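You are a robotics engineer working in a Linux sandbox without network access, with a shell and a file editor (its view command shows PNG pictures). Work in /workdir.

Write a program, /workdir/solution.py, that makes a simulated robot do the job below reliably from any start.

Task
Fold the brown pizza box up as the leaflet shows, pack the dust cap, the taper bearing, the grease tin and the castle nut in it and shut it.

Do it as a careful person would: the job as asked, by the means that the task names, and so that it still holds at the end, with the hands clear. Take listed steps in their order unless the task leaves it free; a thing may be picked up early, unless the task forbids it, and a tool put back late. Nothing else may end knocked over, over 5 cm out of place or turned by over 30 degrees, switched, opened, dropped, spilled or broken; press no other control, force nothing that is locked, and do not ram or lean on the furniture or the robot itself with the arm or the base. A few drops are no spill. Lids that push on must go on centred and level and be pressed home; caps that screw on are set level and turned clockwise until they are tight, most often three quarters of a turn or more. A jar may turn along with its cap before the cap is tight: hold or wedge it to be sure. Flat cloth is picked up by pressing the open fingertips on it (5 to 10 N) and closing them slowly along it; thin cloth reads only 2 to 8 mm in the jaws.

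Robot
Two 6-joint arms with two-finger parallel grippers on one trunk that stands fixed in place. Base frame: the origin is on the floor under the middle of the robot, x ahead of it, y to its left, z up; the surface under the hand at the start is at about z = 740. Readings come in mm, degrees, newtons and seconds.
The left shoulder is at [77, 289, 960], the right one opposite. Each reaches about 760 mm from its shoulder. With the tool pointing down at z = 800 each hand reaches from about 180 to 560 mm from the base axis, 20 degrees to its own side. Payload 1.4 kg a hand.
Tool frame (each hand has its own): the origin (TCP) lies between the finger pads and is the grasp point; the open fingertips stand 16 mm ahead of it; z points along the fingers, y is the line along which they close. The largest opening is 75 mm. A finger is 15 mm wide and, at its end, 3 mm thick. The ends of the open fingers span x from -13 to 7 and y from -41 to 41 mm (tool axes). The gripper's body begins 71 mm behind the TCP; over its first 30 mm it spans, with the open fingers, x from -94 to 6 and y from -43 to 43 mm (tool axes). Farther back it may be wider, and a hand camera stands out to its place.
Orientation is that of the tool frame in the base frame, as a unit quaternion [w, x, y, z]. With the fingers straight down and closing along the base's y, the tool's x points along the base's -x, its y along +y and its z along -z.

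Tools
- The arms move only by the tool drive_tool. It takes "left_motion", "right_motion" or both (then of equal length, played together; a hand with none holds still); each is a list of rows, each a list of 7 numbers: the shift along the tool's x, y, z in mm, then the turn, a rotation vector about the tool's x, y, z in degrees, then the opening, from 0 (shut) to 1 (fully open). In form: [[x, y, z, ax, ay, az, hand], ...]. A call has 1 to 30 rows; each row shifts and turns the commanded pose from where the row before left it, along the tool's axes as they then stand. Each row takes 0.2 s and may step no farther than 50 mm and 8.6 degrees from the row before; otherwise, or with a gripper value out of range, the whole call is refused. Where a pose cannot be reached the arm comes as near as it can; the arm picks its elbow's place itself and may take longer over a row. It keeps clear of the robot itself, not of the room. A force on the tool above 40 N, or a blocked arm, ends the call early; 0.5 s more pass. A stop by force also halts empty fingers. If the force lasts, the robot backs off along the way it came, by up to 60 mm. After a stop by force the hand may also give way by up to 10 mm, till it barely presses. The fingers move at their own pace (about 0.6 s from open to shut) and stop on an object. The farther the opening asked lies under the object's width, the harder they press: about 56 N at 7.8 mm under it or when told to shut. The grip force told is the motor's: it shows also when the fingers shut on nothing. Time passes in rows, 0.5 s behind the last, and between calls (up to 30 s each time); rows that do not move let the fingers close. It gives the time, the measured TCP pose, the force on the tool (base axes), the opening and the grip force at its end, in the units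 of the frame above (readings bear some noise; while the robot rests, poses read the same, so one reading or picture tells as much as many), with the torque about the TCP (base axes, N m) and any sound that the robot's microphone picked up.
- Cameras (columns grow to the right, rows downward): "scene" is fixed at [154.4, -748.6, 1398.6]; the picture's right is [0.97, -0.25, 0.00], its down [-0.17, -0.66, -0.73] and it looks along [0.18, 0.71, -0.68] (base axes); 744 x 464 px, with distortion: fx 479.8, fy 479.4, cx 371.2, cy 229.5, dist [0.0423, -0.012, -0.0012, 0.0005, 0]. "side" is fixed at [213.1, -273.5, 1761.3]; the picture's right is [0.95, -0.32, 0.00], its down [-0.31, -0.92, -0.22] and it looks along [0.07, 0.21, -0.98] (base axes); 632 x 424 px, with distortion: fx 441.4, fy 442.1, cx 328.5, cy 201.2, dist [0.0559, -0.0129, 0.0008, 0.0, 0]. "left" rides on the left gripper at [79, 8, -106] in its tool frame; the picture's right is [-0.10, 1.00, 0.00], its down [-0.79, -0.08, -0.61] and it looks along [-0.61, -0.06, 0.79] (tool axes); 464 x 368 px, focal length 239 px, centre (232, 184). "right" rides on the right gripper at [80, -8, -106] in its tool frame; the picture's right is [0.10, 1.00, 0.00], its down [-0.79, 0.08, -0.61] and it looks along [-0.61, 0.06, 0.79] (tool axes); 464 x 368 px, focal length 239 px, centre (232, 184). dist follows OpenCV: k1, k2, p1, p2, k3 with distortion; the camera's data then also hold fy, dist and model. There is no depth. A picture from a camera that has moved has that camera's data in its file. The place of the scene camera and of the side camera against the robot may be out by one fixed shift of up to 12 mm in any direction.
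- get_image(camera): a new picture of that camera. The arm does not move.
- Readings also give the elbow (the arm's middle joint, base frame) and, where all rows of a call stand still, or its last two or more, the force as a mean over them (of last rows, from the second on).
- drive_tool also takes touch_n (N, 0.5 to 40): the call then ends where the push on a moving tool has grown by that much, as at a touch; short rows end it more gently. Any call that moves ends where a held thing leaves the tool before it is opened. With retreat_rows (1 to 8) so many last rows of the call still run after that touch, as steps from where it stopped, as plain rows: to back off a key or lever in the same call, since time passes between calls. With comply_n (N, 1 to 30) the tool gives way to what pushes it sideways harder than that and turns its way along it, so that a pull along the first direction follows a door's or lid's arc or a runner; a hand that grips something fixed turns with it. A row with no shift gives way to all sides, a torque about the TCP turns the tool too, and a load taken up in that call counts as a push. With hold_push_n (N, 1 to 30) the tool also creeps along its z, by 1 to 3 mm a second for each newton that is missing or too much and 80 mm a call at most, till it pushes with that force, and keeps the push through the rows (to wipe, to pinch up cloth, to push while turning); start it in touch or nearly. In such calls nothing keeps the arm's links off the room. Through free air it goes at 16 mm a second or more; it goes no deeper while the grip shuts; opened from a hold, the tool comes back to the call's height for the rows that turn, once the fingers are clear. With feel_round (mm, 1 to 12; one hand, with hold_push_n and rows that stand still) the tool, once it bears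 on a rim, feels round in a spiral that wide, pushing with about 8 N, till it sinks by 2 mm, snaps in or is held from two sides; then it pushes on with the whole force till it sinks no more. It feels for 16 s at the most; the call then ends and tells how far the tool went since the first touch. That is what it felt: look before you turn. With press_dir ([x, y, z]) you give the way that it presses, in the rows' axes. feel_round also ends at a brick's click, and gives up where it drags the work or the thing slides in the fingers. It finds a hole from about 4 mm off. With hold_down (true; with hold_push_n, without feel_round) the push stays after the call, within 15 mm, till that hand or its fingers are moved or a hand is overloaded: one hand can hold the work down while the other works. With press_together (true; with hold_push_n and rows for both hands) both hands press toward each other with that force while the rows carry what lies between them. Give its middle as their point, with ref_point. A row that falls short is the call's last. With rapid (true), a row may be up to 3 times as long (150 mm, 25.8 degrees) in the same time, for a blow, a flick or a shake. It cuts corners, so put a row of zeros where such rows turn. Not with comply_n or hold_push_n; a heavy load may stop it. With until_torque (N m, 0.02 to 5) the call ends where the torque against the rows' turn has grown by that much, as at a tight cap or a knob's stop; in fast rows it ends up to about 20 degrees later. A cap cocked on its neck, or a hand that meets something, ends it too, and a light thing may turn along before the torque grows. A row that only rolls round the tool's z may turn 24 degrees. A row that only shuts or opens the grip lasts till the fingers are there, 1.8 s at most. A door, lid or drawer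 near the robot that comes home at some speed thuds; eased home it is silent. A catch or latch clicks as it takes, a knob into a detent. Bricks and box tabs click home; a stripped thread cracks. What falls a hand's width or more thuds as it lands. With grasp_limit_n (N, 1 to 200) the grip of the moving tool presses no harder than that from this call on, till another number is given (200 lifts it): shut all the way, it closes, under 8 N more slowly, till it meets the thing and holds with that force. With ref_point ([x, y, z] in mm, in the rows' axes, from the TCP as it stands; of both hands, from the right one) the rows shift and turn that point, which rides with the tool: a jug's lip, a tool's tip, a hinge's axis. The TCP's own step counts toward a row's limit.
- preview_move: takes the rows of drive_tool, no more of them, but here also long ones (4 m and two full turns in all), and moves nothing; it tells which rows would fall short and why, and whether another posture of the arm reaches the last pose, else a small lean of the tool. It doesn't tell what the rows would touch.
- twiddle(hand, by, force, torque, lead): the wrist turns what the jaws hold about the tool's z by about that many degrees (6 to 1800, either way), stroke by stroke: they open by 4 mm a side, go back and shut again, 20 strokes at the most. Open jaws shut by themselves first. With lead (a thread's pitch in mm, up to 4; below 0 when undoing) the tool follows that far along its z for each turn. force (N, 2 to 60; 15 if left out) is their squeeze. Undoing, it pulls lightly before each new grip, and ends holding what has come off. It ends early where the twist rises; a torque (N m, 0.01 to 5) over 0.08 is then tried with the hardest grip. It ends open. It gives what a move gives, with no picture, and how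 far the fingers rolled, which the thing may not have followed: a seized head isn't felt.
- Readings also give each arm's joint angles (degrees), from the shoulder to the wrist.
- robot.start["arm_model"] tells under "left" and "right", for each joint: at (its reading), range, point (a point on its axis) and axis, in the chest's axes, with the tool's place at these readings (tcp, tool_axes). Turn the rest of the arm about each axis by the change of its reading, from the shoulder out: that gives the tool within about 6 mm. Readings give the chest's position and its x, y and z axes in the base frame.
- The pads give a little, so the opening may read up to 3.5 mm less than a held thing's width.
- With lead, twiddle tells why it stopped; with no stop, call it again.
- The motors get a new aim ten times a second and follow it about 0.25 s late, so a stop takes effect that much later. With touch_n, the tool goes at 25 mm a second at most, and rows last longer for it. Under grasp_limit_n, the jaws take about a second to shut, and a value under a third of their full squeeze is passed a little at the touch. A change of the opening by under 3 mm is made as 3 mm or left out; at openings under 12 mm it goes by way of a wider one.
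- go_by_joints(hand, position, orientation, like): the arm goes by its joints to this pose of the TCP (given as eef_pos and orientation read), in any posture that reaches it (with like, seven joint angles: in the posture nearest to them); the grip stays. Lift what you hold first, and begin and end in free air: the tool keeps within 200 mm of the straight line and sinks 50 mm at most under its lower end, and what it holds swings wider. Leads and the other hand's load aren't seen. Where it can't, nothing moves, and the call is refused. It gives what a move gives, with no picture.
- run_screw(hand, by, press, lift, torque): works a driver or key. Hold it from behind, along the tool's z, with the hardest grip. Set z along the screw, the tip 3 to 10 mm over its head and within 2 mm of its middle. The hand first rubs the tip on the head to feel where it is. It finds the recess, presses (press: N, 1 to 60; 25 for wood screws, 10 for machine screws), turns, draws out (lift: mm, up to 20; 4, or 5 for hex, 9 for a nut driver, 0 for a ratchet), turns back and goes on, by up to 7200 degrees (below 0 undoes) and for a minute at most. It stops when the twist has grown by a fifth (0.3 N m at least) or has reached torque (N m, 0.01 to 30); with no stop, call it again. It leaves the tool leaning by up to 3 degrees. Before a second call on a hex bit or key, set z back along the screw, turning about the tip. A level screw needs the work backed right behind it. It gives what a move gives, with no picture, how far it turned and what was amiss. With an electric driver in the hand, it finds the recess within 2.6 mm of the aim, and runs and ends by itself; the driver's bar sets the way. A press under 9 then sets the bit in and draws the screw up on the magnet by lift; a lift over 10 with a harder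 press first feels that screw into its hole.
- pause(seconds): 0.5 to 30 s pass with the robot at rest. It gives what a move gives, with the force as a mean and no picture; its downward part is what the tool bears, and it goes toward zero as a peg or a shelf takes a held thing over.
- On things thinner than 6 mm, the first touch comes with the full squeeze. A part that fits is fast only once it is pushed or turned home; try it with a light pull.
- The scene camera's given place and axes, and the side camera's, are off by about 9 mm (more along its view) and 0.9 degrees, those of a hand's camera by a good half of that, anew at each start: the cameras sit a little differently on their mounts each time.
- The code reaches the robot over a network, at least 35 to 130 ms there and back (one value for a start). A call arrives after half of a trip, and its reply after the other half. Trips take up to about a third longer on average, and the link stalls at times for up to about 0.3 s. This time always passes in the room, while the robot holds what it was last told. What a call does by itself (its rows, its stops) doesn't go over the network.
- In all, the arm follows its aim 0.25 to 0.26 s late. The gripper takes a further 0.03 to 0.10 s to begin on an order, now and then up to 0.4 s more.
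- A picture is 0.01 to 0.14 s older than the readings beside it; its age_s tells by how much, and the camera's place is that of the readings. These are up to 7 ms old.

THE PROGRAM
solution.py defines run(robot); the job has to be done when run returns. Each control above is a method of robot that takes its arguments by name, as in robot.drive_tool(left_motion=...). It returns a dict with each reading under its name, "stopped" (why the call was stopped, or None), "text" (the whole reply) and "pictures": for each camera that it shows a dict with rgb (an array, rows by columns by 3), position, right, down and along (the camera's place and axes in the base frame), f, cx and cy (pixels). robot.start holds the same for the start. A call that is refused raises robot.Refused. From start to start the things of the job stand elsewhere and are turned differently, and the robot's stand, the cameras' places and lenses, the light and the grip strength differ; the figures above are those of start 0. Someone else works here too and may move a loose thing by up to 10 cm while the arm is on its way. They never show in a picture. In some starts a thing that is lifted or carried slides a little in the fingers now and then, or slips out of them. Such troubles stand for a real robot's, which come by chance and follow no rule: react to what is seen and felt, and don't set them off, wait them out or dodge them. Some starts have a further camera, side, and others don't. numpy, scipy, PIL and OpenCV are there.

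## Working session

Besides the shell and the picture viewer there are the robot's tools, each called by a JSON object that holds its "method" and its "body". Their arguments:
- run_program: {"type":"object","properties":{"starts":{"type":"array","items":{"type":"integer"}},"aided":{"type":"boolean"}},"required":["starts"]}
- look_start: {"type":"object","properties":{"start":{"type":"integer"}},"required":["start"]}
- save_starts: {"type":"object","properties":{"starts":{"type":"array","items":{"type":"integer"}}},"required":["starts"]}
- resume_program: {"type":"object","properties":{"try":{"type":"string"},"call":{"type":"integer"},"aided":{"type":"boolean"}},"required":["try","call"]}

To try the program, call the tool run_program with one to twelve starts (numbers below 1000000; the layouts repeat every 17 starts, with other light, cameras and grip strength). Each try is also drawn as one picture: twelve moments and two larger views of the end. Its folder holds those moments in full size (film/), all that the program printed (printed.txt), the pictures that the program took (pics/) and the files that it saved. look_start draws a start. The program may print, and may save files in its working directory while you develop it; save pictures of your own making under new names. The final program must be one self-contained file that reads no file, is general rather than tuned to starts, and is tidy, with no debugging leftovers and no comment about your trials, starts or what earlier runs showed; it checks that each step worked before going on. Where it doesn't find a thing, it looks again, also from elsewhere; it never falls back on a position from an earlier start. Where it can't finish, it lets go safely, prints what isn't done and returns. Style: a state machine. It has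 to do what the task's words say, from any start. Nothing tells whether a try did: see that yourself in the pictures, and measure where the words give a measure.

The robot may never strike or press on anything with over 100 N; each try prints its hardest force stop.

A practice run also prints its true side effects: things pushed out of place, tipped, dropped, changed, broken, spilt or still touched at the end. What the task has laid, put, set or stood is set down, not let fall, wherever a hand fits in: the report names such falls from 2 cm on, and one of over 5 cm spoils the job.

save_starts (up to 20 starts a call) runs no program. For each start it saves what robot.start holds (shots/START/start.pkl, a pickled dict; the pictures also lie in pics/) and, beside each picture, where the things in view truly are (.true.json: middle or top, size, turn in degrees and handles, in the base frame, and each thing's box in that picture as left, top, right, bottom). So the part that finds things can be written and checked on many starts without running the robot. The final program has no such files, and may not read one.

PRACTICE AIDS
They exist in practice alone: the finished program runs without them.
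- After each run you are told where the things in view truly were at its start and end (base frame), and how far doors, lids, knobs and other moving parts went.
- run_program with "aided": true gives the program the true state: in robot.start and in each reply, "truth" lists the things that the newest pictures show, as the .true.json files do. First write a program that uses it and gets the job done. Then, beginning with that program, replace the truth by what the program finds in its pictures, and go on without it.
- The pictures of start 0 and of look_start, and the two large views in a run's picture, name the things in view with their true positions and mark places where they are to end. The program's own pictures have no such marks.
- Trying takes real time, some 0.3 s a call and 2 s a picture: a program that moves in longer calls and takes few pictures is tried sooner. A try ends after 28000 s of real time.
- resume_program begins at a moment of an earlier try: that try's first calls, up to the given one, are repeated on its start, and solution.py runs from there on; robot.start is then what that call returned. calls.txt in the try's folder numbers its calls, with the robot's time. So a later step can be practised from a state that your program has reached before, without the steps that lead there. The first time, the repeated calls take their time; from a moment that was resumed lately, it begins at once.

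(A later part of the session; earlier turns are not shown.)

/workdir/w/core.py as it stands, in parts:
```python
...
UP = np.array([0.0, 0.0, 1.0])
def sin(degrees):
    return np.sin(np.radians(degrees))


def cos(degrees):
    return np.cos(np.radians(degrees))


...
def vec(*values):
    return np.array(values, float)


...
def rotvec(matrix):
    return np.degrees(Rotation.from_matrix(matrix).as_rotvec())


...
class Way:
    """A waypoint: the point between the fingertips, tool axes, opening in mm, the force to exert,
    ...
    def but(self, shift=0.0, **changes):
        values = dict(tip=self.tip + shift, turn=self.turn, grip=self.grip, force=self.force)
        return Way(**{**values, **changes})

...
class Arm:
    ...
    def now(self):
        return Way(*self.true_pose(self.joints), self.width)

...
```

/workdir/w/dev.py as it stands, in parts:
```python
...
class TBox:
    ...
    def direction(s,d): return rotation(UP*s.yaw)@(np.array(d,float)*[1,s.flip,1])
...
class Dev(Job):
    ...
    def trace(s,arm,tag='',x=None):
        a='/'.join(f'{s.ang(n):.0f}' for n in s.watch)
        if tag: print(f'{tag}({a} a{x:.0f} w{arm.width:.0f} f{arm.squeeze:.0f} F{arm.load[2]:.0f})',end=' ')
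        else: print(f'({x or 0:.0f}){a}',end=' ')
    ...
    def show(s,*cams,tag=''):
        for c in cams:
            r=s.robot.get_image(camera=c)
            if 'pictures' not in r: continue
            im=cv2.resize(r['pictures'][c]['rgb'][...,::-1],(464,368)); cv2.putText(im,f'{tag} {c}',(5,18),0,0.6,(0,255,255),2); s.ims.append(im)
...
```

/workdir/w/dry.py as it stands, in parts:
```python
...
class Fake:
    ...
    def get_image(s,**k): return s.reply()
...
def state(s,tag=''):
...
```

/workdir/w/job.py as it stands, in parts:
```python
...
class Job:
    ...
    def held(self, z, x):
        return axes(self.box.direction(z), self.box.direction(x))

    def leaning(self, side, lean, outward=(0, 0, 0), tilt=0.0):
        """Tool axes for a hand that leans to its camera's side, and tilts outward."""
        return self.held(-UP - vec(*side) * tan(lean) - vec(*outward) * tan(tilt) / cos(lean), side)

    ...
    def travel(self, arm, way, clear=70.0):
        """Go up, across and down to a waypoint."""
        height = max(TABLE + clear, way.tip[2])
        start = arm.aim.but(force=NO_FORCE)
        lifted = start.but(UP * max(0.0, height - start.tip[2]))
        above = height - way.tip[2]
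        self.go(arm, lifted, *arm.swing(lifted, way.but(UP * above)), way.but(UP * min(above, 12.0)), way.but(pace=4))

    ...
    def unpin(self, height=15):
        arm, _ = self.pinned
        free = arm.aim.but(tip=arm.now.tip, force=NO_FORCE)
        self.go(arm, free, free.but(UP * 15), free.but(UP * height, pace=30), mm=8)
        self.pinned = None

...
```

```bash
cd /workdir; cat w/dev.py w/exp.py w/dry.py solution.py
```

```text
import pickle, os, traceback
from job import *
np.set_printoptions(precision=1,suppress=True,linewidth=200)
NAMES={'near side':'left side','far side':'right side','near wing':'left lid wing','far wing':'right lid wing','flap':'lid flap','near front ear':'left front ear','far front ear':'right front ear','near back ear':'left back ear','far back ear':'right back ear'}
class TBox:
    flip=1
    def direction(s,d): return rotation(UP*s.yaw)@(np.array(d,float)*[1,s.flip,1])
    def point(s,p): return s.centre+s.direction(p)
class Spy:
    def __init__(s,r): s.r=r; s.start=r.start; s.K={}; s.n=0; s.upd(r.start); s.Refused=r.Refused; s.log={}
    def upd(s,r): s.K.update({t['name'].replace('brown pizza box','').strip():t for t in r.get('truth',[])})
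    def __getattr__(s,k):
        def f(**kw):
            r=getattr(s.r,k)(**kw); s.n+=1; s.upd(r)
            for l in r['text'].split('\n'):
                if any(w in l for w in('sound','click','heard','leant','thud')): print('  >',l[:150])
            return r
        return f
class Dev(Job):
    watch=()
    def __init__(s,robot,resume=None):
        s.robot=Spy(robot); s.body=Body(s.robot); s.L,s.R=s.body.arms; s.ims=[]; s.pinned=None
        st,cal=pickle.load(open('/workdir/w/cal7.pkl','rb'))
        for a in s.body.arms:
            b=Arm(st,a.name); a.__dict__.update({k:getattr(b,k) for k in('zero','points','hinges','tcp','tool')}); a.errors=np.array(cal[a.name][:12]); a.read(robot.start); a.settle(min(a.width,75))
        s.box=TBox(); s.frame(); s.rows=[]; om=s.body.move
        def move(paths,*a,**k):
            om(paths,*a,**k); r=s.body.reply
            for a in paths: s.rows.append(dict(arm=a.name,cmd=a.inverse(*a.command,a.aim_joints,-10)[0],q=a.joints,F=a.load,M=np.array(r.get(a.name+'_moment',[0,0,0])),ff=a.aim.force,aim=a.aim_joints))
        s.body.move=move
    def frame(s): t=s.robot.K['']; s.box.centre=vec(*t['centre'][:2],TABLE); s.box.yaw=t['yaw']
    def ang(s,n): return s.robot.K.get(NAMES.get(n,n),{}).get('now',90 if 'side' in n or 'ear' in n else 0)
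    def trace(s,arm,tag='',x=None):
        a='/'.join(f'{s.ang(n):.0f}' for n in s.watch)
        if tag: print(f'{tag}({a} a{x:.0f} w{arm.width:.0f} f{arm.squeeze:.0f} F{arm.load[2]:.0f})',end=' ')
        else: print(f'({x or 0:.0f}){a}',end=' ')
    def note(s,arm,crease,outward,flap,reached=0,extra=0):
        n=arm.now; f=n.tip+n.turn[:,1]*np.sign(n.turn[:,1]@outward)*n.grip/2-crease-s.drift()-UP*toe(n.turn); a=s.ang(flap.name); L=flap.length
        print(f'({reached:.0f}) {a:.0f}:'+(f'd{L*sin(a)-f[2]-1.5:.0f}' if a<70 else f'r{norm([f@outward,f[2]]):.0f}')+f'x{extra:.0f}',end=' ')
    def note2(s,arm,crease,outward,flap,reached=0,extra=0):
        c=arm.inverse(*arm.command,arm.aim_joints,-10)[0]
        print(f'{s.ang(flap.name):.0f} tip',(arm.now.tip-crease).round(),'miss',(arm.aim.tip-arm.now.tip).round(),'FF',arm.aim.force.round(),'F',arm.load.round(),'dq',c-arm.joints)
    def show(s,*cams,tag=''):
        for c in cams:
            r=s.robot.get_image(camera=c)
            if 'pictures' not in r: continue
            im=cv2.resize(r['pictures'][c]['rgb'][...,::-1],(464,368)); cv2.putText(im,f'{tag} {c}',(5,18),0,0.6,(0,255,255),2); s.ims.append(im)
    def state(s,tag=''):
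        s.robot.get_image(camera='scene'); s.frame(); b=s.robot.K['']; print('\n#',s.robot.n,tag,b['centre'],b['yaw'],b['tilt'],{''.join(w[0] for w in k.split())+k[-1]:round(t['now']) for k,t in s.robot.K.items() if abs(t.get('now',0))>1.5})
    def sheet(s,cols=4):
        if not s.ims: return
        ims=s.ims[-12:]; ims+=[ims[0]*0]*(-len(ims)%cols)
        cv2.imwrite('/workdir/w/o.png',np.vstack([np.hstack(ims[i:i+cols]) for i in range(0,len(ims),cols)]))
def wrap_run(fn):
    def run(robot):
        j=Dev(robot)
        try: fn(j)
        except Exception as e: print('\nERR',repr(e)[:300],[(f.name,f.lineno) for f in traceback.extract_tb(e.__traceback__)][1:])
        pickle.dump(j.rows,open('rows.pkl','wb')); j.show('left','right','side','scene',tag='end'); j.state('end'); j.sheet()
        pickle.dump({k:v for k,v in j.body.reply.items() if k!='pictures'}|{'truth':list(j.robot.K.values())},open('last.pkl','wb'))
    return run
from dev import *
F=(0,-1,0); B=(0,1,0)
def stand(j,name,s):
    L,R=j.L,j.R; f=Flap(name,(84*s,-20),(s,0),51,172); j.watch=[name,name[:-4]+'front ear']
    j.travel(R,Way(j.at(100*s,-40,85),j.leaning(F,39),75))
    j.pin(L,Way(j.at(-10*s,45,3),j.leaning(B,39),70),24)
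    for k in range(3):
        j.frame(); j.pinned=(L,L.now.tip); a=j.ang(name)
        ok=j.bend(R,f,F,a,160+4*k); j.go(R,R.aim.but(UP*50+vec(0,-50,0))); j.robot.get_image(camera='side'); j.state(name)
        if j.ang(name)>89.5: break
    j.unpin(70)
def sides(j):
    L,R=j.L,j.R; j.park(L); j.goal=(372,-60)
    j.drag(R,(0,-10),F,j.goal,0); j.state('drag'); name='near side'; j.watch=[name]
    for k in range(3):
        if j.ang(name)>4: break
        j.prise(R,Flap(name,(-84,-55),(-1,0),51,172),F,j.ang(name),21); j.state('prise')
    stand(j,'near side',-1); j.watch=['near side','far side']
    j.pin(L,Way(j.at(104,30,3),j.leaning(B,39),0),22)
    a=j.ang('near side')
    j.heave(R,Way(j.at(-85.5-24*cos(a),-50,26),j.leaning(F,43,(-1,0,0),90-a),30),j.at(85.5,0,1.5),j.box.direction((0,1,0)),46); j.show('right'); j.state('heave')
    stand(j,'far side',1)
def ears(j,first=0):
    for end,arm,other in ((-1,j.R,j.L),(1,j.L,j.R))[first:]:
        j.travel(arm,Way(j.at(0,150*end,110),j.held(-UP,(-1,end,0)),44))
        j.pin(other,Way(j.at(0,-125*end,3),j.leaning((0,-end,0),30),70),18)
        for s,n in ((1,'far'),(-1,'near')):
            name=f"{n} {'front' if end<0 else 'back'} ear"; j.watch=[name,n+' side']; j.frame(); j.pinned=(other,other.now.tip)
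            j.turn_ear(arm,s,end,j.ang(n+' side'),j.ang(name),153); j.state(name)
        j.unpin(70)
def front_entry(j):
    L,R=j.L,j.R; j.watch=['front wall','wall top','inner wall','near side']
    j.pin(R,Way(j.at(0,-124,3),j.leaning(F,39),0),18)
    a=j.ang('near side')
    j.heave(L,Way(j.at(-83,30,29),j.leaning(B,35),36),j.at(0,-89,1.5),j.box.direction((1,0,0)),42,1.0); j.show('left'); j.state('fheave')
def front(j):
    L,R=j.L,j.R; j.watch=['front wall','wall top','inner wall','near side']
    j.pin(L,Way(j.at(0,35,3),j.leaning(B,39),30),22); j.frame()
    j.roll_over(R,j.ang('front wall'),j.ang('wall top')+j.ang('inner wall')); j.show('left','right'); j.state('front'); j.unpin(70)
def back_entry(j):
    L,R=j.L,j.R; j.watch=['back wall','lid']
    j.pin(L,Way(j.at(0,124,3),j.leaning(B,39),0),18)
    j.heave(R,Way(j.at(-83,-30,29),j.leaning(F,40),36),j.at(0,89,1.5),j.box.direction((-1,0,0)),36,1.0); j.show('right'); j.state('bheave')
def lid(j):
    L,R=j.L,j.R; j.watch=['back wall','lid','flap']
    j.pin(R,Way(j.at(0,-25,3),j.leaning(F,25),50),18); j.frame()
    j.raise_lid(L,j.ang('back wall')); j.show('left','right'); j.state('raise')
    for s,n in ((1,'far wing'),(-1,'near wing')):
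        j.watch=[n,'back wall','lid']; j.turn_wing(L,s,j.ang('back wall'),j.ang('lid'),j.ang(n),128); j.show('left'); j.state(n)
    j.watch=['flap','back wall','lid']; j.turn_flap(L,j.ang('back wall'),j.ang('lid'),j.ang('flap'),138); j.show('left'); j.state('flap')
    j.unpin(70)
"""dry run of solution.py: python3 w/dry.py [runs/NNN/last.pkl]"""
import sys,pickle,runpy,os; sys.path.insert(0,'/workdir/w')
from core import *
class Fake:
    Refused=RuntimeError
    def __init__(s):
        st,_=pickle.load(open('/workdir/w/cal7.pkl','rb')); s.start=dict(st); s.start['truth']=[dict(name='brown pizza box',centre=[433,-53,741],yaw=0,tilt=0)]
        if len(sys.argv)>1 and sys.argv[1].endswith('pkl'): s.start.update(pickle.load(open('/workdir/'+sys.argv[1],'rb')))
        s.t=s.start['truth']; s.worst=[9e9,None]
    def reply(s):
        s.t=[]
        r=dict(s.start); r.update(text='',stopped=None,truth=s.t); r.pop('pictures',None); return r
    def drive_tool(s,**k): return s.reply()
    def get_image(s,**k): return s.reply()
    pause=get_image
import core,dev
om=Body.move; osolve=Arm.solve; stats={}
def move(s,paths,*a,**k):
    rows,state=s.plan(paths,*( a or (k.get('mm',30),k.get('degrees',7))))
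    for arm in paths: arm.aim,arm.aim_joints,arm.command=state[arm]; arm.joints=arm.aim_joints; arm.width=max(0,min(75,arm.aim.grip)) if arm.aim.grip>0 or 'grasp_limit_n' not in k else arm.width
    s.robot.n+=1
ARMS=[]
def cloud(s,j):
    tcp,R,P,A=s.forward(j+s.errors[:6]); tip,T=s.true_pose(j); P=(P-tcp)@R@T.T+tip-T@TIP; o=tip-T@TIP
    pts=[(x,y,z,r) for y in(-38,38) for x,z,r in((0,10,6),(-12,-12,10),(-45,-36,12),(-5,-36,12))]
    pts+=[(x,y,z,12) for x in(-82,-44,-6) for y in(-40,0,40) for z in(-65,-92)]+[(85,0,-115,24),(40,0,-120,12),(-44,0,-130,34),(-44,0,-165,38)]
    C=[np.r_[o+T@np.array(p[:3]),p[3]] for p in pts]+[np.r_[P[3]+(P[2]-P[3])*t,38] for t in np.linspace(0,1,6)]+[np.r_[P[4],32]]
    return np.array(C)
def solve(s,way,near):
    j,l=osolve(s,way,near); m=np.minimum(l-s.limits[:,0],s.limits[:,1]-l); i=m.argmin(); d=stats.setdefault(s.name,{})
    if m[i]<d.get('margin',[99])[0]: d['margin']=[round(m[i]),i+1,way.tip.round().tolist()]
    if j[2]<d.get('elbow',999): d['elbow']=round(j[2])
    C=cloud(s,j); s.C=C
    def rec(k,c):
        if c<d.get(k,[999])[0]: d[k]=[round(c),way.tip.round().tolist()]
    rec('plat',(np.linalg.norm(np.c_[np.maximum(0,C[:,0]-170),np.maximum(0,np.abs(C[:,2]-830)-30)],axis=1)-C[:,3]).min())
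    rec('table',(C[8:,2]-C[8:,3]).min()-740)
    for o in ARMS:
        if o is not s and hasattr(o,'C'): rec('hands',(np.linalg.norm(C[:,None,:3]-o.C[None,:,:3],axis=2)-C[:,None,3]-o.C[None,:,3]).min())
    if s not in ARMS: ARMS.append(s)
    return j,l
Body.move=move; Arm.solve=solve
ost=dev.Dev.state
def state(s,tag=''):
    for k in ('near side','far side'):
        if tag==k: s.robot.K[dev.NAMES[k]]={'now':92}
    if tag=='bheave': s.robot.K['back wall']={'now':13}
    if tag=='raise': s.robot.K['back wall']={'now':52}
    if tag=='prise': s.robot.K['left side']={'now':8}
    if tag=='heave': s.robot.K['right side']={'now':20}
    if tag=='drag': s.robot.K['']['centre']=[*s.goal,741]; s.robot.K['']['yaw']=0
    s.frame(); print(tag,*[f'\n   {k} {v}'.replace('.0','').replace('np.int64','') for k,v in stats.items()]); stats.clear()
dev.Dev.state=state; dev.Dev.note=lambda *a,**k:None; dev.Dev.trace=lambda s,a,tag='',x=0:print(tag,round(x),end=' ') if tag[:4]=='grip' else None
os.chdir('/tmp'); runpy.run_path('/workdir/solution.py')['run'](Fake())
import sys; sys.path.insert(0,'/workdir/w')
from exp import *
@wrap_run
def run(j):
    j.robot.get_image(camera='side'); j.state('go'); front(j)
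    if j.ang('inner wall')>75 or 'Fake' in str(j.robot.r): back_entry(j); lid(j)
    j.park(j.R)
```

```bash
cd /workdir; cat > solution.py <<'EOF'
import sys; sys.path.insert(0,'/workdir/w')
from exp import *
@wrap_run
def run(j):
    j.robot.get_image(camera='side'); j.state('go'); j.watch=['front wall','wall top','inner wall']
    R=j.R
    way=Way(j.at(0,-82,57),j.held(-UP,(0,-1,0)),60)
    j.travel(R,way.but(UP*10))
    for f in (0,4,8,12,18,24):
        j.go(R,*[way.but(force=-f*UP)]*2,mm=4); j.robot.get_image(camera='side'); j.trace(R,f'f{f} z{R.now.tip[2]-740:.0f}',0)
        if j.body.clicks: break
    j.show('right','left')
    j.go(R,way,way.but(UP*40)); j.state('pressed')
EOF
python3 w/dry.py runs/052_start7/last.pkl | tail -12; sed -n 165,190p runs/052_start7/calls.txt | cut -c1-150
```

```text
go
pressed 
   right {'margin': [19, (4), [273, -287, 910]], 'elbow': 93, 'plat': [88, [273, -287, 910]], 'table': [126, [366, -136, 797]]}
end
165 347.4 s get_image
166 349.1 s drive_tool
167 350.8 s drive_tool
168 350.9 s get_image
169 352.9 s drive_tool
170 353.0 s get_image
171 354.6 s drive_tool
172 354.7 s get_image
173 354.8 s get_image
174 354.9 s get_image
175 357.4 s drive_tool
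176 359.8 s drive_tool
177 361.4 s drive_tool
178 362.9 s drive_tool
179 368.3 s drive_tool
180 371.1 s drive_tool
181 374.1 s drive_tool
182 376.0 s drive_tool
183 378.0 s drive_tool
184 379.8 s drive_tool
185 381.4 s drive_tool
186 381.6 s get_image
187 381.7 s get_image
188 384.3 s drive_tool
189 385.9 s drive_tool
190 387.4 s drive_tool
```

{"method": "resume_program", "body": {"try": "052_start7", "call": 175, "aided": true}}

```text
start 7: the program ran to its end; ended at 373 s after 24 calls; force stops 0; side effects: none; picture: runs/053_start7/film.png
truly, at the start (base frame, mm): brown pizza box middle [433.0, -53.0, 741.0], turned 0.0 degrees; dust cap middle [291.0, -372.0, 749.0], turned -15.0 degrees; brown pizza box inside top [433.0, -51.0, 743.0], turned 0.0 degrees; taper bearing middle [398.0, -391.0, 749.0], turned -2.0 degrees; grease tin middle [548.0, 400.0, 749.0], turned -127.0 degrees; castle nut middle [306.0, 323.0, 749.0], turned 110.0 degrees; brown pizza box left front ear middle [323.0, -167.0, 741.0], turned to -0.0 degrees (shut 90.0, open 0.0); brown pizza box wall top middle [433.0, -196.0, 741.0], turned to -0.0 degrees (shut 90.0, open 0.0); brown pizza box front wall middle [433.0, -168.0, 741.0], turned to -0.0 degrees (shut 90.0, open 0.0); brown pizza box inner wall middle [432.0, -225.0, 741.0], turned to -0.0 degrees (shut 90.0, open 0.0); brown pizza box left side middle [323.0, -52.0, 741.0], turned to 0.0 degrees (shut 90.0, open 0.0); brown pizza box left back ear middle [324.0, 62.0, 741.0], turned to 0.0 degrees (shut 90.0, open 0.0); brown pizza box right front ear middle [542.0, -168.0, 741.0], turned to -0.0 degrees (shut 90.0, open 0.0); brown pizza box left lid wing middle [335.0, 175.0, 741.0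], turned to 0.0 degrees (shut 90.0, open 0.0); brown pizza box back wall middle [434.0, 62.0, 741.0], turned to -0.0 degrees (shut 90.0, open 0.0); brown pizza box right side middle [543.0, -53.0, 741.0], turned to 0.0 degrees (shut 90.0, open 0.0)
truly, at the end (base frame, mm): brown pizza box middle [376.0, -56.0, 742.0], turned -2.0 degrees; dust cap middle [291.0, -372.0, 749.0], turned -15.0 degrees; brown pizza box inside top [376.0, -54.0, 743.0], turned -2.0 degrees; taper bearing middle [398.0, -391.0, 749.0], turned -2.0 degrees; grease tin middle [548.0, 400.0, 749.0], turned -127.0 degrees; castle nut middle [306.0, 323.0, 749.0], turned 110.0 degrees; brown pizza box wall top middle [373.0, -142.0, 794.0], turned to 70.0 degrees (shut 90.0, open 0.0); brown pizza box left back ear middle [324.0, 33.0, 767.0], turned to 87.9 degrees (shut 90.0, open 0.0); brown pizza box inner wall middle [373.0, -138.0, 770.0], turned to 107.9 degrees (shut 90.0, open 0.0); brown pizza box right back ear middle [435.0, 29.0, 767.0], turned to 88.7 degrees (shut 90.0, open 0.0); brown pizza box front wall middle [373.0, -145.0, 767.0], turned to 89.7 degrees (shut 90.0, open 0.0); brown pizza box back wall middle [381.0, 59.0, 742.0], turned to -0.0 degrees (shut 90.0, open 0.0); brown pizza box right front ear middle [428.0, -144.0, 767.0], turned to 89.6 degrees (shut 90.0, open 0.0); brown pizza box left front ear middle [318.0, -139.0, 767.0], turned to 89.6 degrees (shut 90.0, open 0.0); brown pizza box left side middle [292.0, -53.0, 767.0], turned to 90.0 degrees (shut 90.0, open 0.0); brown pizza box right side middle [460.0, -59.0, 767.0], turned to 90.0 degrees (shut 90.0, open 0.0)
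truly, parts that move: brown pizza box left front ear turns from 90 (shut) to 0 (open) degrees: -0 at the start, -76 to 149.6 on the way, 89.6 at the end; brown pizza box wall top turns from 90 (shut) to 0 (open) degrees: -0 at the start, -0 to 98.1 on the way, 70 at the end; brown pizza box front wall turns from 90 (shut) to 0 (open) degrees: -0 at the start, -0.2 to 90.5 on the way, 89.7 at the end; brown pizza box inner wall turns from 90 (shut) to 0 (open) degrees: -0 at the start, -0 to 109.6 on the way, 107.9 at the end; brown pizza box left side turns from 90 (shut) to 0 (open) degrees: 0 at the start, 0 to 160.1 on the way, 90 at the end; brown pizza box left back ear turns from 90 (shut) to 0 (open) degrees: 0 at the start, -75.9 to 151.6 on the way, 87.9 at the end; brown pizza box right front ear turns from 90 (shut) to 0 (open) degrees: -0 at the start, -70.4 to 147.8 on the way, 89.6 at the end; brown pizza box left lid wing turns from 90 (shut) to 0 (open) degrees: 0 at the start, 0 to 0.1 on the way, 0.1 at the end

# 2 go [376.0, -56.0, 741.0] -2.0 0 {'wtp': 70, 'iwl': 108, 'fwl': 90, 'lber': 88, 'lfer': 90, 'rber': 89, 'rfer': 90, 'lse': 90, 'rse': 90}
f0 z58(90/70/108 a0 w60 f0 F1) f4 z57(90/70/108 a0 w60 f0 F1) f8 z56(90/70/108 a0 w60 f0 F5) f12 z55(90/70/108 a0 w60 f0 F8) f18 z55(90/70/108 a0 w60 f0 F14) f24 z54(90/70/108 a0 w60 f0 F18) 
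# 19 pressed [376.0, -56.0, 742.0] -2.0 0 {'wtp': 70, 'iwl': 108, 'fwl': 90, 'lber': 88, 'lfer': 90, 'rber': 89, 'rfer': 90, 'lse': 90, 'rse': 90}

# 24 end [376.0, -56.0, 742.0] -2.0 0 {'wtp': 70, 'iwl': 108, 'fwl': 90, 'lber': 88, 'lfer': 90, 'rber': 89, 'rfer': 90, 'lse': 90, 'rse': 90}
```

View /workdir/w/o.png

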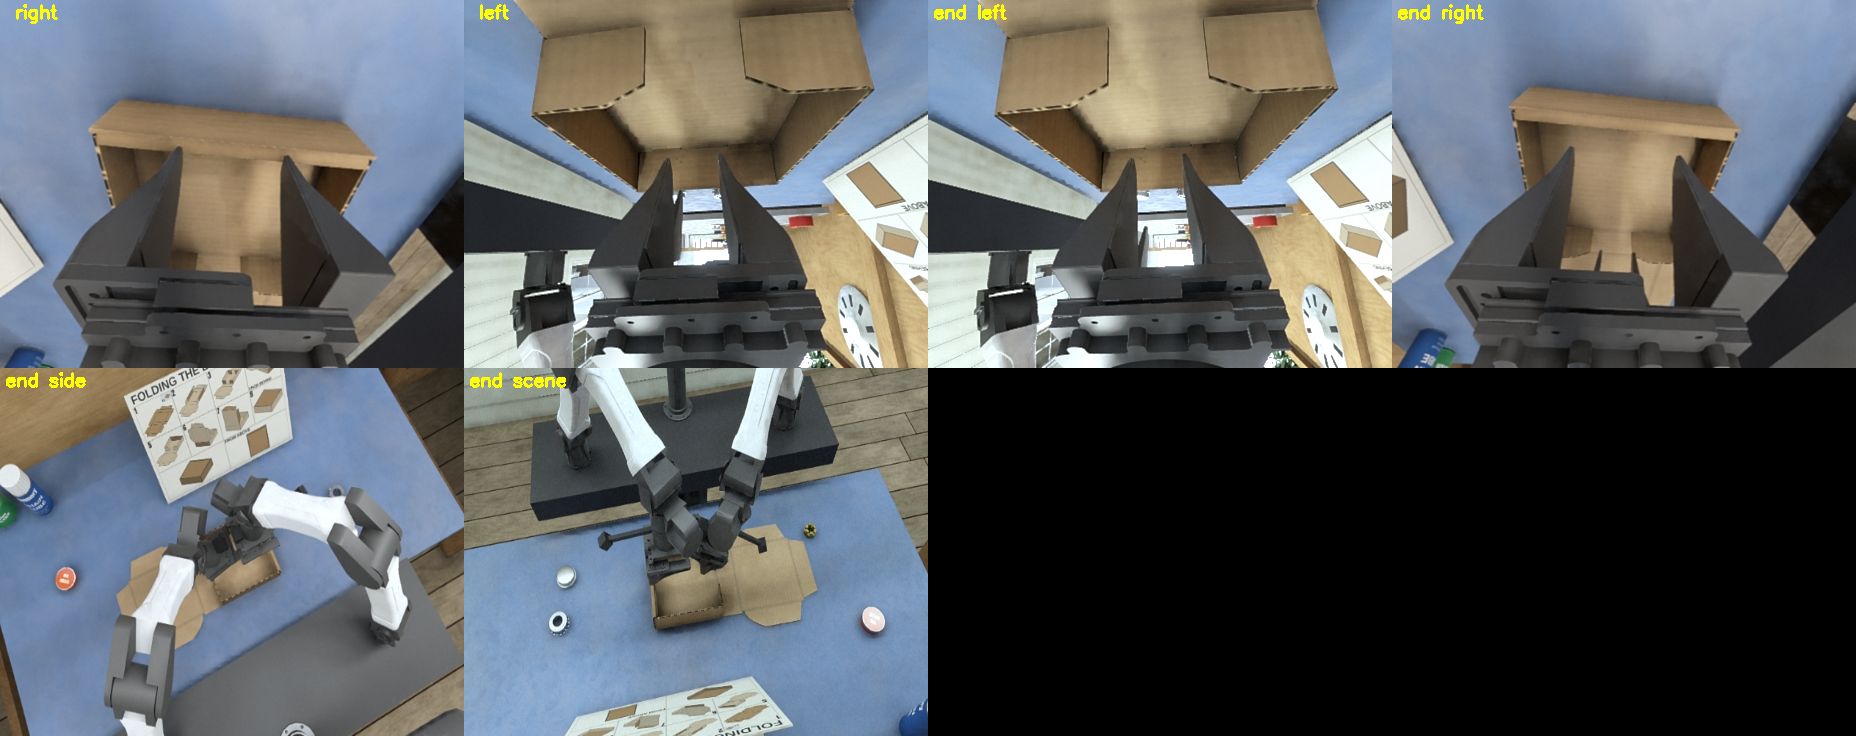

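```bash
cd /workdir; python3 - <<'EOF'
import pickle,json,glob,cv2,numpy as np
r=pickle.load(open('runs/053_start7/last.pkl','rb'))
for t in r['truth']:
    if any(k in t['name'] for k in('wall','inside')) or t['name']=='brown pizza box': print({k:v for k,v in t.items() if k!='box'})
print(sorted(glob.glob('runs/053_start7/pics/*left*'))[-4:])
f=sorted(glob.glob('runs/053_start7/pics/*left.png'))[-1]
im=cv2.imread(f); a=cv2.resize(im[120:210,150:340],None,fx=6,fy=6,interpolation=cv2.INTER_CUBIC)
l=cv2.imread('w/leaf.png'); print(l.shape)
cv2.imwrite('w/o.png',a)
EOF
cat runs/052_start7/printed.txt | cut -c1-700 | head -12
```

```text
{'name': 'brown pizza box', 'centre': [376.0, -56.0, 742.0], 'size': [168.0, 178.0, 3.0], 'yaw': -2.0, 'tilt': 0, 'foot_top_z': [740.0, 743.0]}
{'name': 'brown pizza box inside', 'top': [376.0, -54.0, 743.0], 'size': [141.0, 141.0], 'yaw': -2.0}
{'name': 'brown pizza box wall top', 'centre': [373.0, -142.0, 794.0], 'moves': 'turns', 'axis': [-1.0, 0.04, 0.0], 'pivot': [373.0, -145.0, 793.0], 'now': 70.0, 'shut_open': [90.0, 0.0]}
{'name': 'brown pizza box inner wall', 'centre': [373.0, -138.0, 770.0], 'handles': [[373.0, -137.0, 753.0]], 'moves': 'turns', 'axis': [-1.0, 0.04, 0.0], 'pivot': [373.0, -139.0, 795.0], 'now': 107.9, 'shut_open': [90.0, 0.0]}
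{'name': 'brown pizza box front wall', 'centre': [373.0, -145.0, 767.0], 'moves': 'turns', 'axis': [-1.0, 0.04, 0.0], 'pivot': [373.0, -145.0, 741.0], 'now': 89.7, 'shut_open': [90.0, 0.0]}
{'name': 'brown pizza box back wall', 'centre': [381.0, 59.0, 742.0], 'moves': 'turns', 'axis': [1.0, -0.04, 0.0], 'pivot': [380.0, 33.0, 742.0], 'now': -0.0, 'shut_open': [90.0, 0.0]}
['runs/053_start7/pics/230_left.json', 'runs/053_start7/pics/230_left.png', 'runs/053_start7/pics/233_left.json', 'runs/053_start7/pics/233_left.png']
(1000, 1400, 3)

# 2 go [376.0, -55.0, 742.0] -2.0 0 {'fwl': 16, 'lse': 90, 'lber': 88, 'lfer': 86, 'rfer': 85, 'rber': 89, 'rse': 89}
(40, 10)[-2. -1. -0.](39/6/5/90 a0 w0 f26 F-3) (70, 40)[-2.  2.  4.](82/7/6/90 a0 w37 f0 F2) (85, 66)[-3.  1.  5.](90/34/12/90 a0 w43 f0 F4) (90, 90)[-3.  3.  4.](90/70/12/90 a0 w40 f0 F3) (90, 115)[-3.  3.  4.](90/94/12/90 a0 w37 f0 F4) (90, 135)[-4.  3.  6.](90/98/27/90 a0 w34 f1 F8) (90, 155)[-4.  1.  2.](89/97/58/90 a0 w25 f3 F4) pinch(90/70/110/90 a0 w8 f43 F1) 
# 27 front [376.0, -56.0, 741.0] -2.0 0 {'wtp': 70, 'iwl': 109, 'fwl': 90, 'lse': 90, 'lber': 88, 'lfer': 90, 'rfer': 90, 'rber': 89, 'rse': 90}
(0)33/2 
# 40 bheave [375.0, -55.0, 741.0] -2.0 0 {'wtp': 70, 'iwl': 107, 'fwl': 90, 'lse': 90, 'lber': 87, 'lfer': 90, 'rfer': 90, 'bwl': 7, 'rber': 88, 'rse': 90}
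(0)88/10/2 
# 51 raise [375.0, -55.0, 741.0] -2.0 0 {'wtp': 70, 'iwl': 106, 'fwl': 90, 'lse': 90, 'lber': 88, 'lfer': 90, 'rfer': 90, 'bwl': 36, 'rber': 89, 'rse': 90}
grip((132, 25, 0, -1), 0)(0/36/2 a2 w2 f42 F0) peak(84/36/2 a0 w2 f43 F-0) grip((130, 32, 16, 1), 24)(68/36/-1 a7 w2 f48 F-1) peak(124/36/-1 a0 w2 f48 F-3) 
# 66 far wing [375.0, -51.0, 741.0] -2.0 0 {'wtp': 56, 'iwl': 76, 'fwl': 83, 'lse': 90, 'lber': 88, 'lfer': 89, 'rfer': 90, 'bwl': 36, 'rber': 89, 'rse': 90, 'rlwg': 71, 'lfp': -5}
grip((130, 32, 16, 1), 12)(12/33/-0 a6 w2 f47 F-1) peak(126/33/1 a0 w2 f48 F3) 
# 74 near wing [376.0, -53.0, 741.0] -6.0 0 {'wtp': 55, 'iwl': 76, 'fwl': 82, 'lse': 90, 'lber': 88, 'lfer': 89, 'rfer': 90, 'bwl': 35, 'rber': 89, 'rse': 90, 'llwg': 60, 'rlwg': 71, 'lfp': -13}
```

View /workdir/w/o.png

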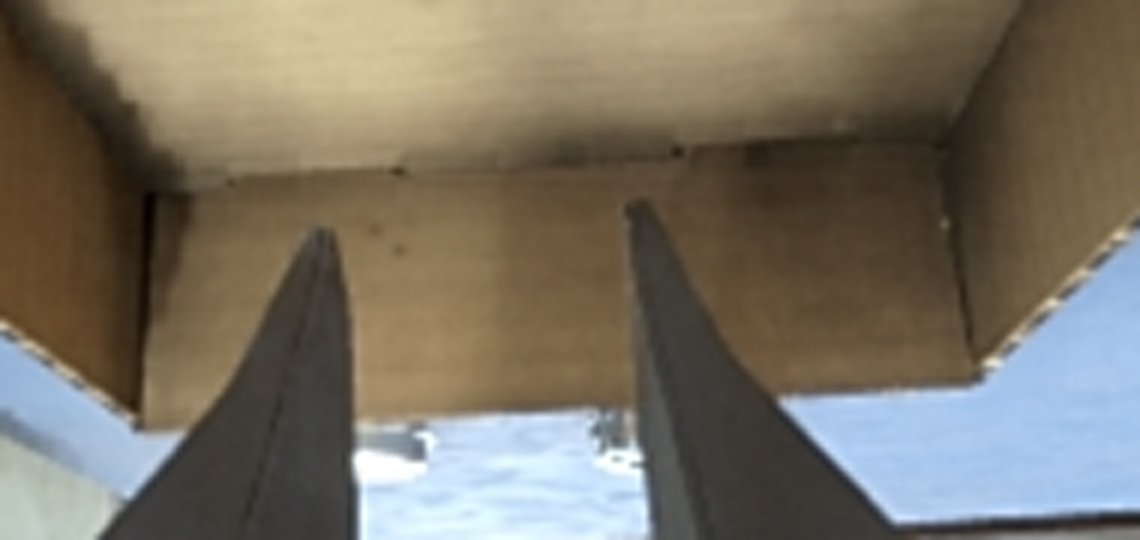

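```bash
cd /workdir; cat > solution.py <<'EOF'
import sys; sys.path.insert(0,'/workdir/w')
from exp import *
@wrap_run
def run(j):
    j.robot.get_image(camera='side'); j.state('go'); j.watch=['front wall','wall top','inner wall']
    R,L=j.R,j.L
    way=Way(j.at(0,-82,55),j.leaning(F,52),60)
    j.pin(R,way,12)
    push=Way(j.at(0,-76,16),j.leaning(B,46),0)
    j.travel(L,push.but(j.box.direction((0,15,0))))
    for f in (0,4,8,12,16,20,25):
        j.go(L,*[push.but(force=f*j.box.direction((0,-1,0)))]*2,mm=4); j.robot.get_image(camera='side'); j.trace(L,f'f{f} z{R.now.tip[2]-740:.0f}',0)
        if j.body.clicks: break
    j.show('right','left')
    j.go(L,push,push.but(j.box.direction((0,25,0)))); j.show('left'); j.state('pushed')
    j.unpin(50); j.state('pressed')
EOF
python3 w/dry.py runs/053_start7/last.pkl | tail -12
```

```text
go
pushed 
   right {'margin': [26, (4), [375, -137, 837]], 'elbow': 91, 'plat': [149, [373, -138, 799]], 'table': [49, [373, -138, 799]]} 
   left {'margin': [45, (5), [373, -132, 756]], 'elbow': 91, 'plat': [152, [373, -132, 756]], 'table': [22, [374, -107, 756]], 'hands': [-3, [373, -132, 756]]}
pressed 
   right {'margin': [36, (5), [373, -138, 799]], 'elbow': 117, 'plat': [149, [373, -138, 799]], 'table': [49, [373, -138, 799]], 'hands': [22, [373, -138, 807]]}
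end
```

```bash
cd /workdir; sed -i 's/j.leaning(F,52),60/j.leaning(F,60),60/' solution.py; python3 w/dry.py runs/053_start7/last.pkl | tail -7; sed -n 192,199p runs/053_start7/calls.txt
```

```text
go
pushed 
   right {'margin': [26, (4), [375, -137, 837]], 'elbow': 91, 'plat': [148, [373, -138, 800]], 'table': [28, [373, -138, 800]]} 
   left {'margin': [45, (5), [373, -132, 756]], 'elbow': 91, 'plat': [152, [373, -132, 756]], 'table': [22, [374, -107, 756]], 'hands': [7, [373, -132, 756]]}
pressed 
   right {'margin': [28, (5), [373, -138, 800]], 'elbow': 119, 'plat': [148, [373, -138, 800]], 'table': [28, [373, -138, 800]], 'hands': [24, [373, -138, 850]]}
end
192 370.3 s get_image
193 372.3 s drive_tool
194 372.4 s get_image
195 372.5 s get_image
196 372.6 s get_image
197 372.7 s get_image
198 372.9 s get_image
199 373.0 s get_image
```

{"method": "resume_program", "body": {"try": "053_start7", "call": 193, "aided": true}}

```text
start 7: the program ran to its end; ended at 395 s after 32 calls; force stops 0; side effects: none; picture: runs/054_start7/film.png
truly, at the start (base frame, mm): brown pizza box middle [433.0, -53.0, 741.0], turned 0.0 degrees; dust cap middle [291.0, -372.0, 749.0], turned -15.0 degrees; brown pizza box inside top [433.0, -51.0, 743.0], turned 0.0 degrees; taper bearing middle [398.0, -391.0, 749.0], turned -2.0 degrees; grease tin middle [548.0, 400.0, 749.0], turned -127.0 degrees; castle nut middle [306.0, 323.0, 749.0], turned 110.0 degrees; brown pizza box left front ear middle [323.0, -167.0, 741.0], turned to -0.0 degrees (shut 90.0, open 0.0); brown pizza box wall top middle [433.0, -196.0, 741.0], turned to -0.0 degrees (shut 90.0, open 0.0); brown pizza box front wall middle [433.0, -168.0, 741.0], turned to -0.0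 degrees (shut 90.0, open 0.0); brown pizza box inner wall middle [432.0, -225.0, 741.0], turned to -0.0 degrees (shut 90.0, open 0.0); brown pizza box left side middle [323.0, -52.0, 741.0], turned to 0.0 degrees (shut 90.0, open 0.0); brown pizza box left back ear middle [324.0, 62.0, 741.0], turned to 0.0 degrees (shut 90.0, open 0.0); brown pizza box right front ear middle [542.0, -168.0, 741.0], turned to -0.0 degrees (shut 90.0, open 0.0); brown pizza box left lid wing middle [335.0, 175.0, 741.0], turned to 0.0 degrees (shut 90.0, open 0.0); brown pizza box back wall middle [434.0, 62.0, 741.0], turned to -0.0 degrees (shut 90.0, open 0.0); brown pizza box right side middle [543.0, -53.0, 741.0], turned to 0.0 degrees (shut 90.0, open 0.0)
truly, at the end (base frame, mm): brown pizza box middle [378.0, -57.0, 742.0], turned -3.0 degrees; dust cap middle [291.0, -372.0, 749.0], turned -15.0 degrees; brown pizza box inside top [378.0, -55.0, 743.0], turned -3.0 degrees; taper bearing middle [398.0, -391.0, 749.0], turned -2.0 degrees; grease tin middle [548.0, 400.0, 749.0], turned -127.0 degrees; castle nut middle [306.0, 323.0, 749.0], turned 110.0 degrees; brown pizza box inner wall middle [373.0, -139.0, 770.0], turned to 108.2 degrees (shut 90.0, open 0.0); brown pizza box front wall middle [373.0, -146.0, 767.0], turned to 89.8 degrees (shut 90.0, open 0.0); brown pizza box wall top middle [373.0, -143.0, 794.0], turned to 69.8 degrees (shut 90.0, open 0.0); brown pizza box left front ear middle [319.0, -140.0, 767.0], turned to 89.6 degrees (shut 90.0, open 0.0); brown pizza box right front ear middle [428.0, -146.0, 767.0], turned to 89.6 degrees (shut 90.0, open 0.0); brown pizza box left side middle [294.0, -53.0, 767.0], turned to 90.0 degrees (shut 90.0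, open 0.0); brown pizza box right side middle [462.0, -61.0, 767.0], turned to 90.0 degrees (shut 90.0, open 0.0); brown pizza box left back ear middle [327.0, 33.0, 767.0], turned to 87.9 degrees (shut 90.0, open 0.0); brown pizza box right back ear middle [438.0, 26.0, 767.0], turned to 88.7 degrees (shut 90.0, open 0.0); brown pizza box back wall middle [384.0, 58.0, 741.0], turned to -0.0 degrees (shut 90.0, open 0.0)
truly, parts that move: brown pizza box left front ear turns from 90 (shut) to 0 (open) degrees: -0 at the start, -0 to 90 on the way, 89.6 at the end; brown pizza box wall top turns from 90 (shut) to 0 (open) degrees: -0 at the start, -0 to 70.2 on the way, 69.8 at the end; brown pizza box front wall turns from 90 (shut) to 0 (open) degrees: -0 at the start, -0 to 90.5 on the way, 89.8 at the end; brown pizza box inner wall turns from 90 (shut) to 0 (open) degrees: -0 at the start, -0 to 109.3 on the way, 108.2 at the end; brown pizza box left side turns from 90 (shut) to 0 (open) degrees: 0 at the start, 0 to 90 on the way, 90 at the end; brown pizza box left back ear turns from 90 (shut) to 0 (open) degrees: 0 at the start, 0 to 87.9 on the way, 87.9 at the end; brown pizza box right front ear turns from 90 (shut) to 0 (open) degrees: -0 at the start, -0 to 90 on the way, 89.6 at the end; brown pizza box left lid wing turns from 90 (shut) to 0 (open) degrees: 0 at the start, 0 to 0.1 on the way, 0.1 at the end

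# 2 go [376.0, -56.0, 742.0] -2.0 0 {'wtp': 70, 'lber': 88, 'iwl': 108, 'fwl': 90, 'rber': 89, 'lfer': 90, 'lse': 90, 'rse': 90}
f0 z58(90/70/108 a0 w0 f28 F1) f4 z58(90/70/108 a0 w0 f27 F-0) f8 z58(90/70/108 a0 w0 f28 F-0) f12 z57(90/70/108 a0 w0 f28 F2) f16 z57(90/70/108 a0 w0 f28 F1) f20 z57(90/70/108 a0 w0 f28 F2) f25 z57(90/70/108 a0 w0 f28 F1) 
# 25 pushed [378.0, -59.0, 741.0] -3.0 0 {'wtp': 69, 'lber': 88, 'iwl': 109, 'fwl': 90, 'rber': 89, 'lfer': 90, 'lse': 90, 'rse': 90, 'rfer': 90}

# 27 pressed [378.0, -57.0, 742.0] -3.0 0 {'wtp': 70, 'lber': 88, 'iwl': 108, 'fwl': 90, 'rber': 89, 'lfer': 90, 'lse': 90, 'rse': 90, 'rfer': 90}

# 32 end [378.0, -57.0, 742.0] -3.0 0 {'wtp': 70, 'lber': 88, 'iwl': 108, 'fwl': 90, 'rber': 89, 'lfer': 90, 'lse': 90, 'rse': 90, 'rfer': 90}
```

```bash
cd /workdir; cat > solution.py <<'EOF'
import sys; sys.path.insert(0,'/workdir/w')
from exp import *
@wrap_run
def run(j):
    j.robot.get_image(camera='side'); j.state('go'); j.watch=['front wall','wall top','inner wall']
    R,L=j.R,j.L
    j.pin(L,Way(j.at(0,55,3),j.leaning(B,39),30),20)
    def way(t,grip=0,f=0):
        top=vec(-90.5,52); d=vec(-sin(t),-cos(t)); n=vec(cos(t),-sin(t))
        return Way(j.at(-8,*(top+36*d+n*(5+18*sin(t)))),j.held((0,*d),(-1,0,0)),grip,-f*UP)
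    j.travel(R,way(0,30),clear=80)
    j.go(R,*[way(0)]*5,grasp_limit_n=35)
    def rep(tag):
        j.robot.get_image(camera='side'); K=j.robot.K; print(tag,[K[n]['now'] for n in j.watch],R.width,R.squeeze,R.load,(R.now.tip-R.aim.tip).round(),rotvec(R.now.turn@R.aim.turn.T).round())
    rep('grip')
    for t in (0,6,12,18,24):
        j.go(R,*[way(t,0,8)]*2,degrees=3); rep(t)
        if j.body.clicks: break
    j.show('right','left')
    j.go(R,way(0)); rep('back'); j.go(R,*[way(0,30)]*2,way(0,30).but(UP*60)); j.show('left'); j.state('pushed')
    j.unpin(50)
EOF
python3 w/dry.py runs/053_start7/last.pkl | tail -4
```

```text
   left {'margin': [53, (5), [378, -1, 810]], 'elbow': 103, 'plat': [155, [374, -12, 810]], 'table': [31, [378, -1, 746]]} 
   right {'margin': [23, (4), [365, -150, 754]], 'elbow': 78, 'plat': [88, [365, -150, 754]], 'table': [60, [365, -150, 754]], 'hands': [27, [365, -150, 754]]}
end 
   left {'margin': [53, (5), [378, -1, 746]], 'elbow': 106, 'plat': [155, [378, -1, 746]], 'table': [31, [378, -1, 746]], 'hands': [64, [378, -1, 779]]}
```

{"method": "resume_program", "body": {"try": "053_start7", "call": 193, "aided": true}}

```text
start 7: the program ran to its end; ended at 400 s after 31 calls; force stops 0; side effects: none; picture: runs/055_start7/film.png
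truly, at the start (base frame, mm): brown pizza box middle [433.0, -53.0, 741.0], turned 0.0 degrees; dust cap middle [291.0, -372.0, 749.0], turned -15.0 degrees; brown pizza box inside top [433.0, -51.0, 743.0], turned 0.0 degrees; taper bearing middle [398.0, -391.0, 749.0], turned -2.0 degrees; grease tin middle [548.0, 400.0, 749.0], turned -127.0 degrees; castle nut middle [306.0, 323.0, 749.0], turned 110.0 degrees; brown pizza box left front ear middle [323.0, -167.0, 741.0], turned to -0.0 degrees (shut 90.0, open 0.0); brown pizza box wall top middle [433.0, -196.0, 741.0], turned to -0.0 degrees (shut 90.0, open 0.0); brown pizza box front wall middle [433.0, -168.0, 741.0], turned to -0.0 degrees (shut 90.0, open 0.0); brown pizza box inner wall middle [432.0, -225.0, 741.0], turned to -0.0 degrees (shut 90.0, open 0.0); brown pizza box left side middle [323.0, -52.0, 741.0], turned to 0.0 degrees (shut 90.0, open 0.0); brown pizza box left back ear middle [324.0, 62.0, 741.0], turned to 0.0 degrees (shut 90.0, open 0.0); brown pizza box right front ear middle [542.0, -168.0, 741.0], turned to -0.0 degrees (shut 90.0, open 0.0); brown pizza box left lid wing middle [335.0, 175.0, 741.0], turned to 0.0 degrees (shut 90.0, open 0.0); brown pizza box back wall middle [434.0, 62.0, 741.0], turned to -0.0 degrees (shut 90.0, open 0.0); brown pizza box right side middle [543.0, -53.0, 741.0], turned to 0.0 degrees (shut 90.0, open 0.0)
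truly, at the end (base frame, mm): brown pizza box middle [378.0, -56.0, 742.0], turned -2.0 degrees; dust cap middle [291.0, -372.0, 749.0], turned -15.0 degrees; brown pizza box inside top [378.0, -54.0, 743.0], turned -2.0 degrees; taper bearing middle [398.0, -391.0, 749.0], turned -2.0 degrees; grease tin middle [548.0, 400.0, 749.0], turned -127.0 degrees; castle nut middle [306.0, 323.0, 749.0], turned 110.0 degrees; brown pizza box wall top middle [375.0, -142.0, 793.0], turned to 75.1 degrees (shut 90.0, open 0.0); brown pizza box inner wall middle [375.0, -138.0, 769.0], turned to 103.8 degrees (shut 90.0, open 0.0); brown pizza box front wall middle [375.0, -145.0, 767.0], turned to 89.7 degrees (shut 90.0, open 0.0); brown pizza box right back ear middle [437.0, 33.0, 766.0], turned to 79.6 degrees (shut 90.0, open 0.0); brown pizza box left back ear middle [326.0, 37.0, 766.0], turned to 79.8 degrees (shut 90.0, open 0.0); brown pizza box back wall middle [382.0, 59.0, 742.0], turned to 0.1 degrees (shut 90.0, open 0.0); brown pizza box left front ear middle [321.0, -139.0, 766.0], turned to 89.6 degrees (shut 90.0, open 0.0); brown pizza box right front ear middle [429.0, -144.0, 766.0], turned to 89.6 degrees (shut 90.0, open 0.0); brown pizza box right side middle [461.0, -59.0, 767.0], turned to 91.5 degrees (shut 90.0, open 0.0); brown pizza box left side middle [295.0, -52.0, 767.0], turned to 91.5 degrees (shut 90.0, open 0.0)
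truly, parts that move: brown pizza box left front ear turns from 90 (shut) to 0 (open) degrees: -0 at the start, -0 to 90 on the way, 89.6 at the end; brown pizza box wall top turns from 90 (shut) to 0 (open) degrees: -0 at the start, -0 to 75.1 on the way, 75.1 at the end; brown pizza box front wall turns from 90 (shut) to 0 (open) degrees: -0 at the start, -0 to 90.5 on the way, 89.7 at the end; brown pizza box inner wall turns from 90 (shut) to 0 (open) degrees: -0 at the start, -0 to 110.4 on the way, 103.8 at the end; brown pizza box left side turns from 90 (shut) to 0 (open) degrees: 0 at the start, 0 to 91.8 on the way, 91.5 at the end; brown pizza box left back ear turns from 90 (shut) to 0 (open) degrees: 0 at the start, 0 to 87.9 on the way, 79.8 at the end; brown pizza box right front ear turns from 90 (shut) to 0 (open) degrees: -0 at the start, -0 to 90 on the way, 89.6 at the end; brown pizza box left lid wing turns from 90 (shut) to 0 (open) degrees: 0 at the start, 0 to 0 on the way, 0 at the end

# 2 go [376.0, -56.0, 742.0] -2.0 0 {'wtp': 70, 'lber': 88, 'iwl': 108, 'fwl': 90, 'rber': 89, 'rfer': 90, 'lfer': 90, 'lse': 90, 'rse': 90}
grip [90.0, 69.7, 110.4] 8.6 39.7 [-0.7 -0.1 -0.9] [ 0.  1. -1.] [-0. -0. -0.]
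0 [90.0, 70.0, 110.1] 8.5 39.6 [-1.2 -0.2  2.7] [ 0.  1. -2.] [-0. -0. -0.]
6 [90.3, 70.8, 109.4] 9.2 35.7 [ 2.3 -3.6  4.1] [-0.  4. -0.] [ 2.  0. -0.]
12 [90.5, 72.2, 108.0] 11.7 37.6 [ 1.8 -6.3 10.5] [-1.  6.  2.] [ 2.  1. -0.]
18 [90.5, 73.6, 106.7] 16.1 35.9 [-2.8 -9.8 13. ] [-1.  6.  1.] [ 2.  1. -0.]
24 [90.5, 74.4, 105.9] 20.5 38.9 [ 3.  -6.6 12.4] [-1.  6.  1.] [ 3.  1. -1.]
back [90.2, 74.2, 106.1] 8.8 33.8 [ 7.2  3.9 -4.2] [ 0.  1. -1.] [-0. -0. -0.]

# 25 pushed [378.0, -56.0, 743.0] -2.0 1 {'wtp': 75, 'lber': 81, 'iwl': 104, 'fwl': 90, 'rber': 81, 'rfer': 90, 'lfer': 90, 'lse': 92, 'rse': 92}

# 31 end [378.0, -56.0, 742.0] -2.0 0 {'wtp': 75, 'lber': 80, 'iwl': 104, 'fwl': 90, 'rber': 80, 'rfer': 90, 'lfer': 90, 'lse': 92, 'rse': 92}
```

```bash
cd /workdir; cat > solution.py <<'EOF'
import sys; sys.path.insert(0,'/workdir/w')
from exp import *
@wrap_run
def run(j):
    j.robot.get_image(camera='side'); j.state('go'); j.watch=['front wall','wall top','inner wall']
    R=j.R
    def rep(tag):
        j.robot.get_image(camera='side'); K=j.robot.K; print(tag,[K[n]['now'] for n in j.watch],R.load,(R.now.tip-R.aim.tip).round())
    way=Way(j.at(0,-79,57),j.held(-UP,(0,-1,0)),60)
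    j.travel(R,way.but(UP*10))
    for f in (0,5,10,16,22,28,34):
        j.go(R,*[way.but(force=-f*UP)]*2,mm=4); rep(f)
        if j.body.clicks: break
    j.show('right','left')
    j.go(R,way,way.but(UP*40)); rep('up'); j.state('pressed')
EOF
python3 w/dry.py runs/055_start7/last.pkl | tail -3; tail -8 runs/055_start7/calls.txt
```

```text
pressed 
   right {'margin': [26, (4), [375, -135, 837]], 'elbow': 91, 'plat': [113, [362, -142, 814]], 'table': [126, [375, -135, 797]]}
end
217 397.2 s get_image
218 397.3 s get_image
219 399.6 s drive_tool
220 399.7 s get_image
221 399.8 s get_image
222 399.9 s get_image
223 400.0 s get_image
224 400.1 s get_image
```

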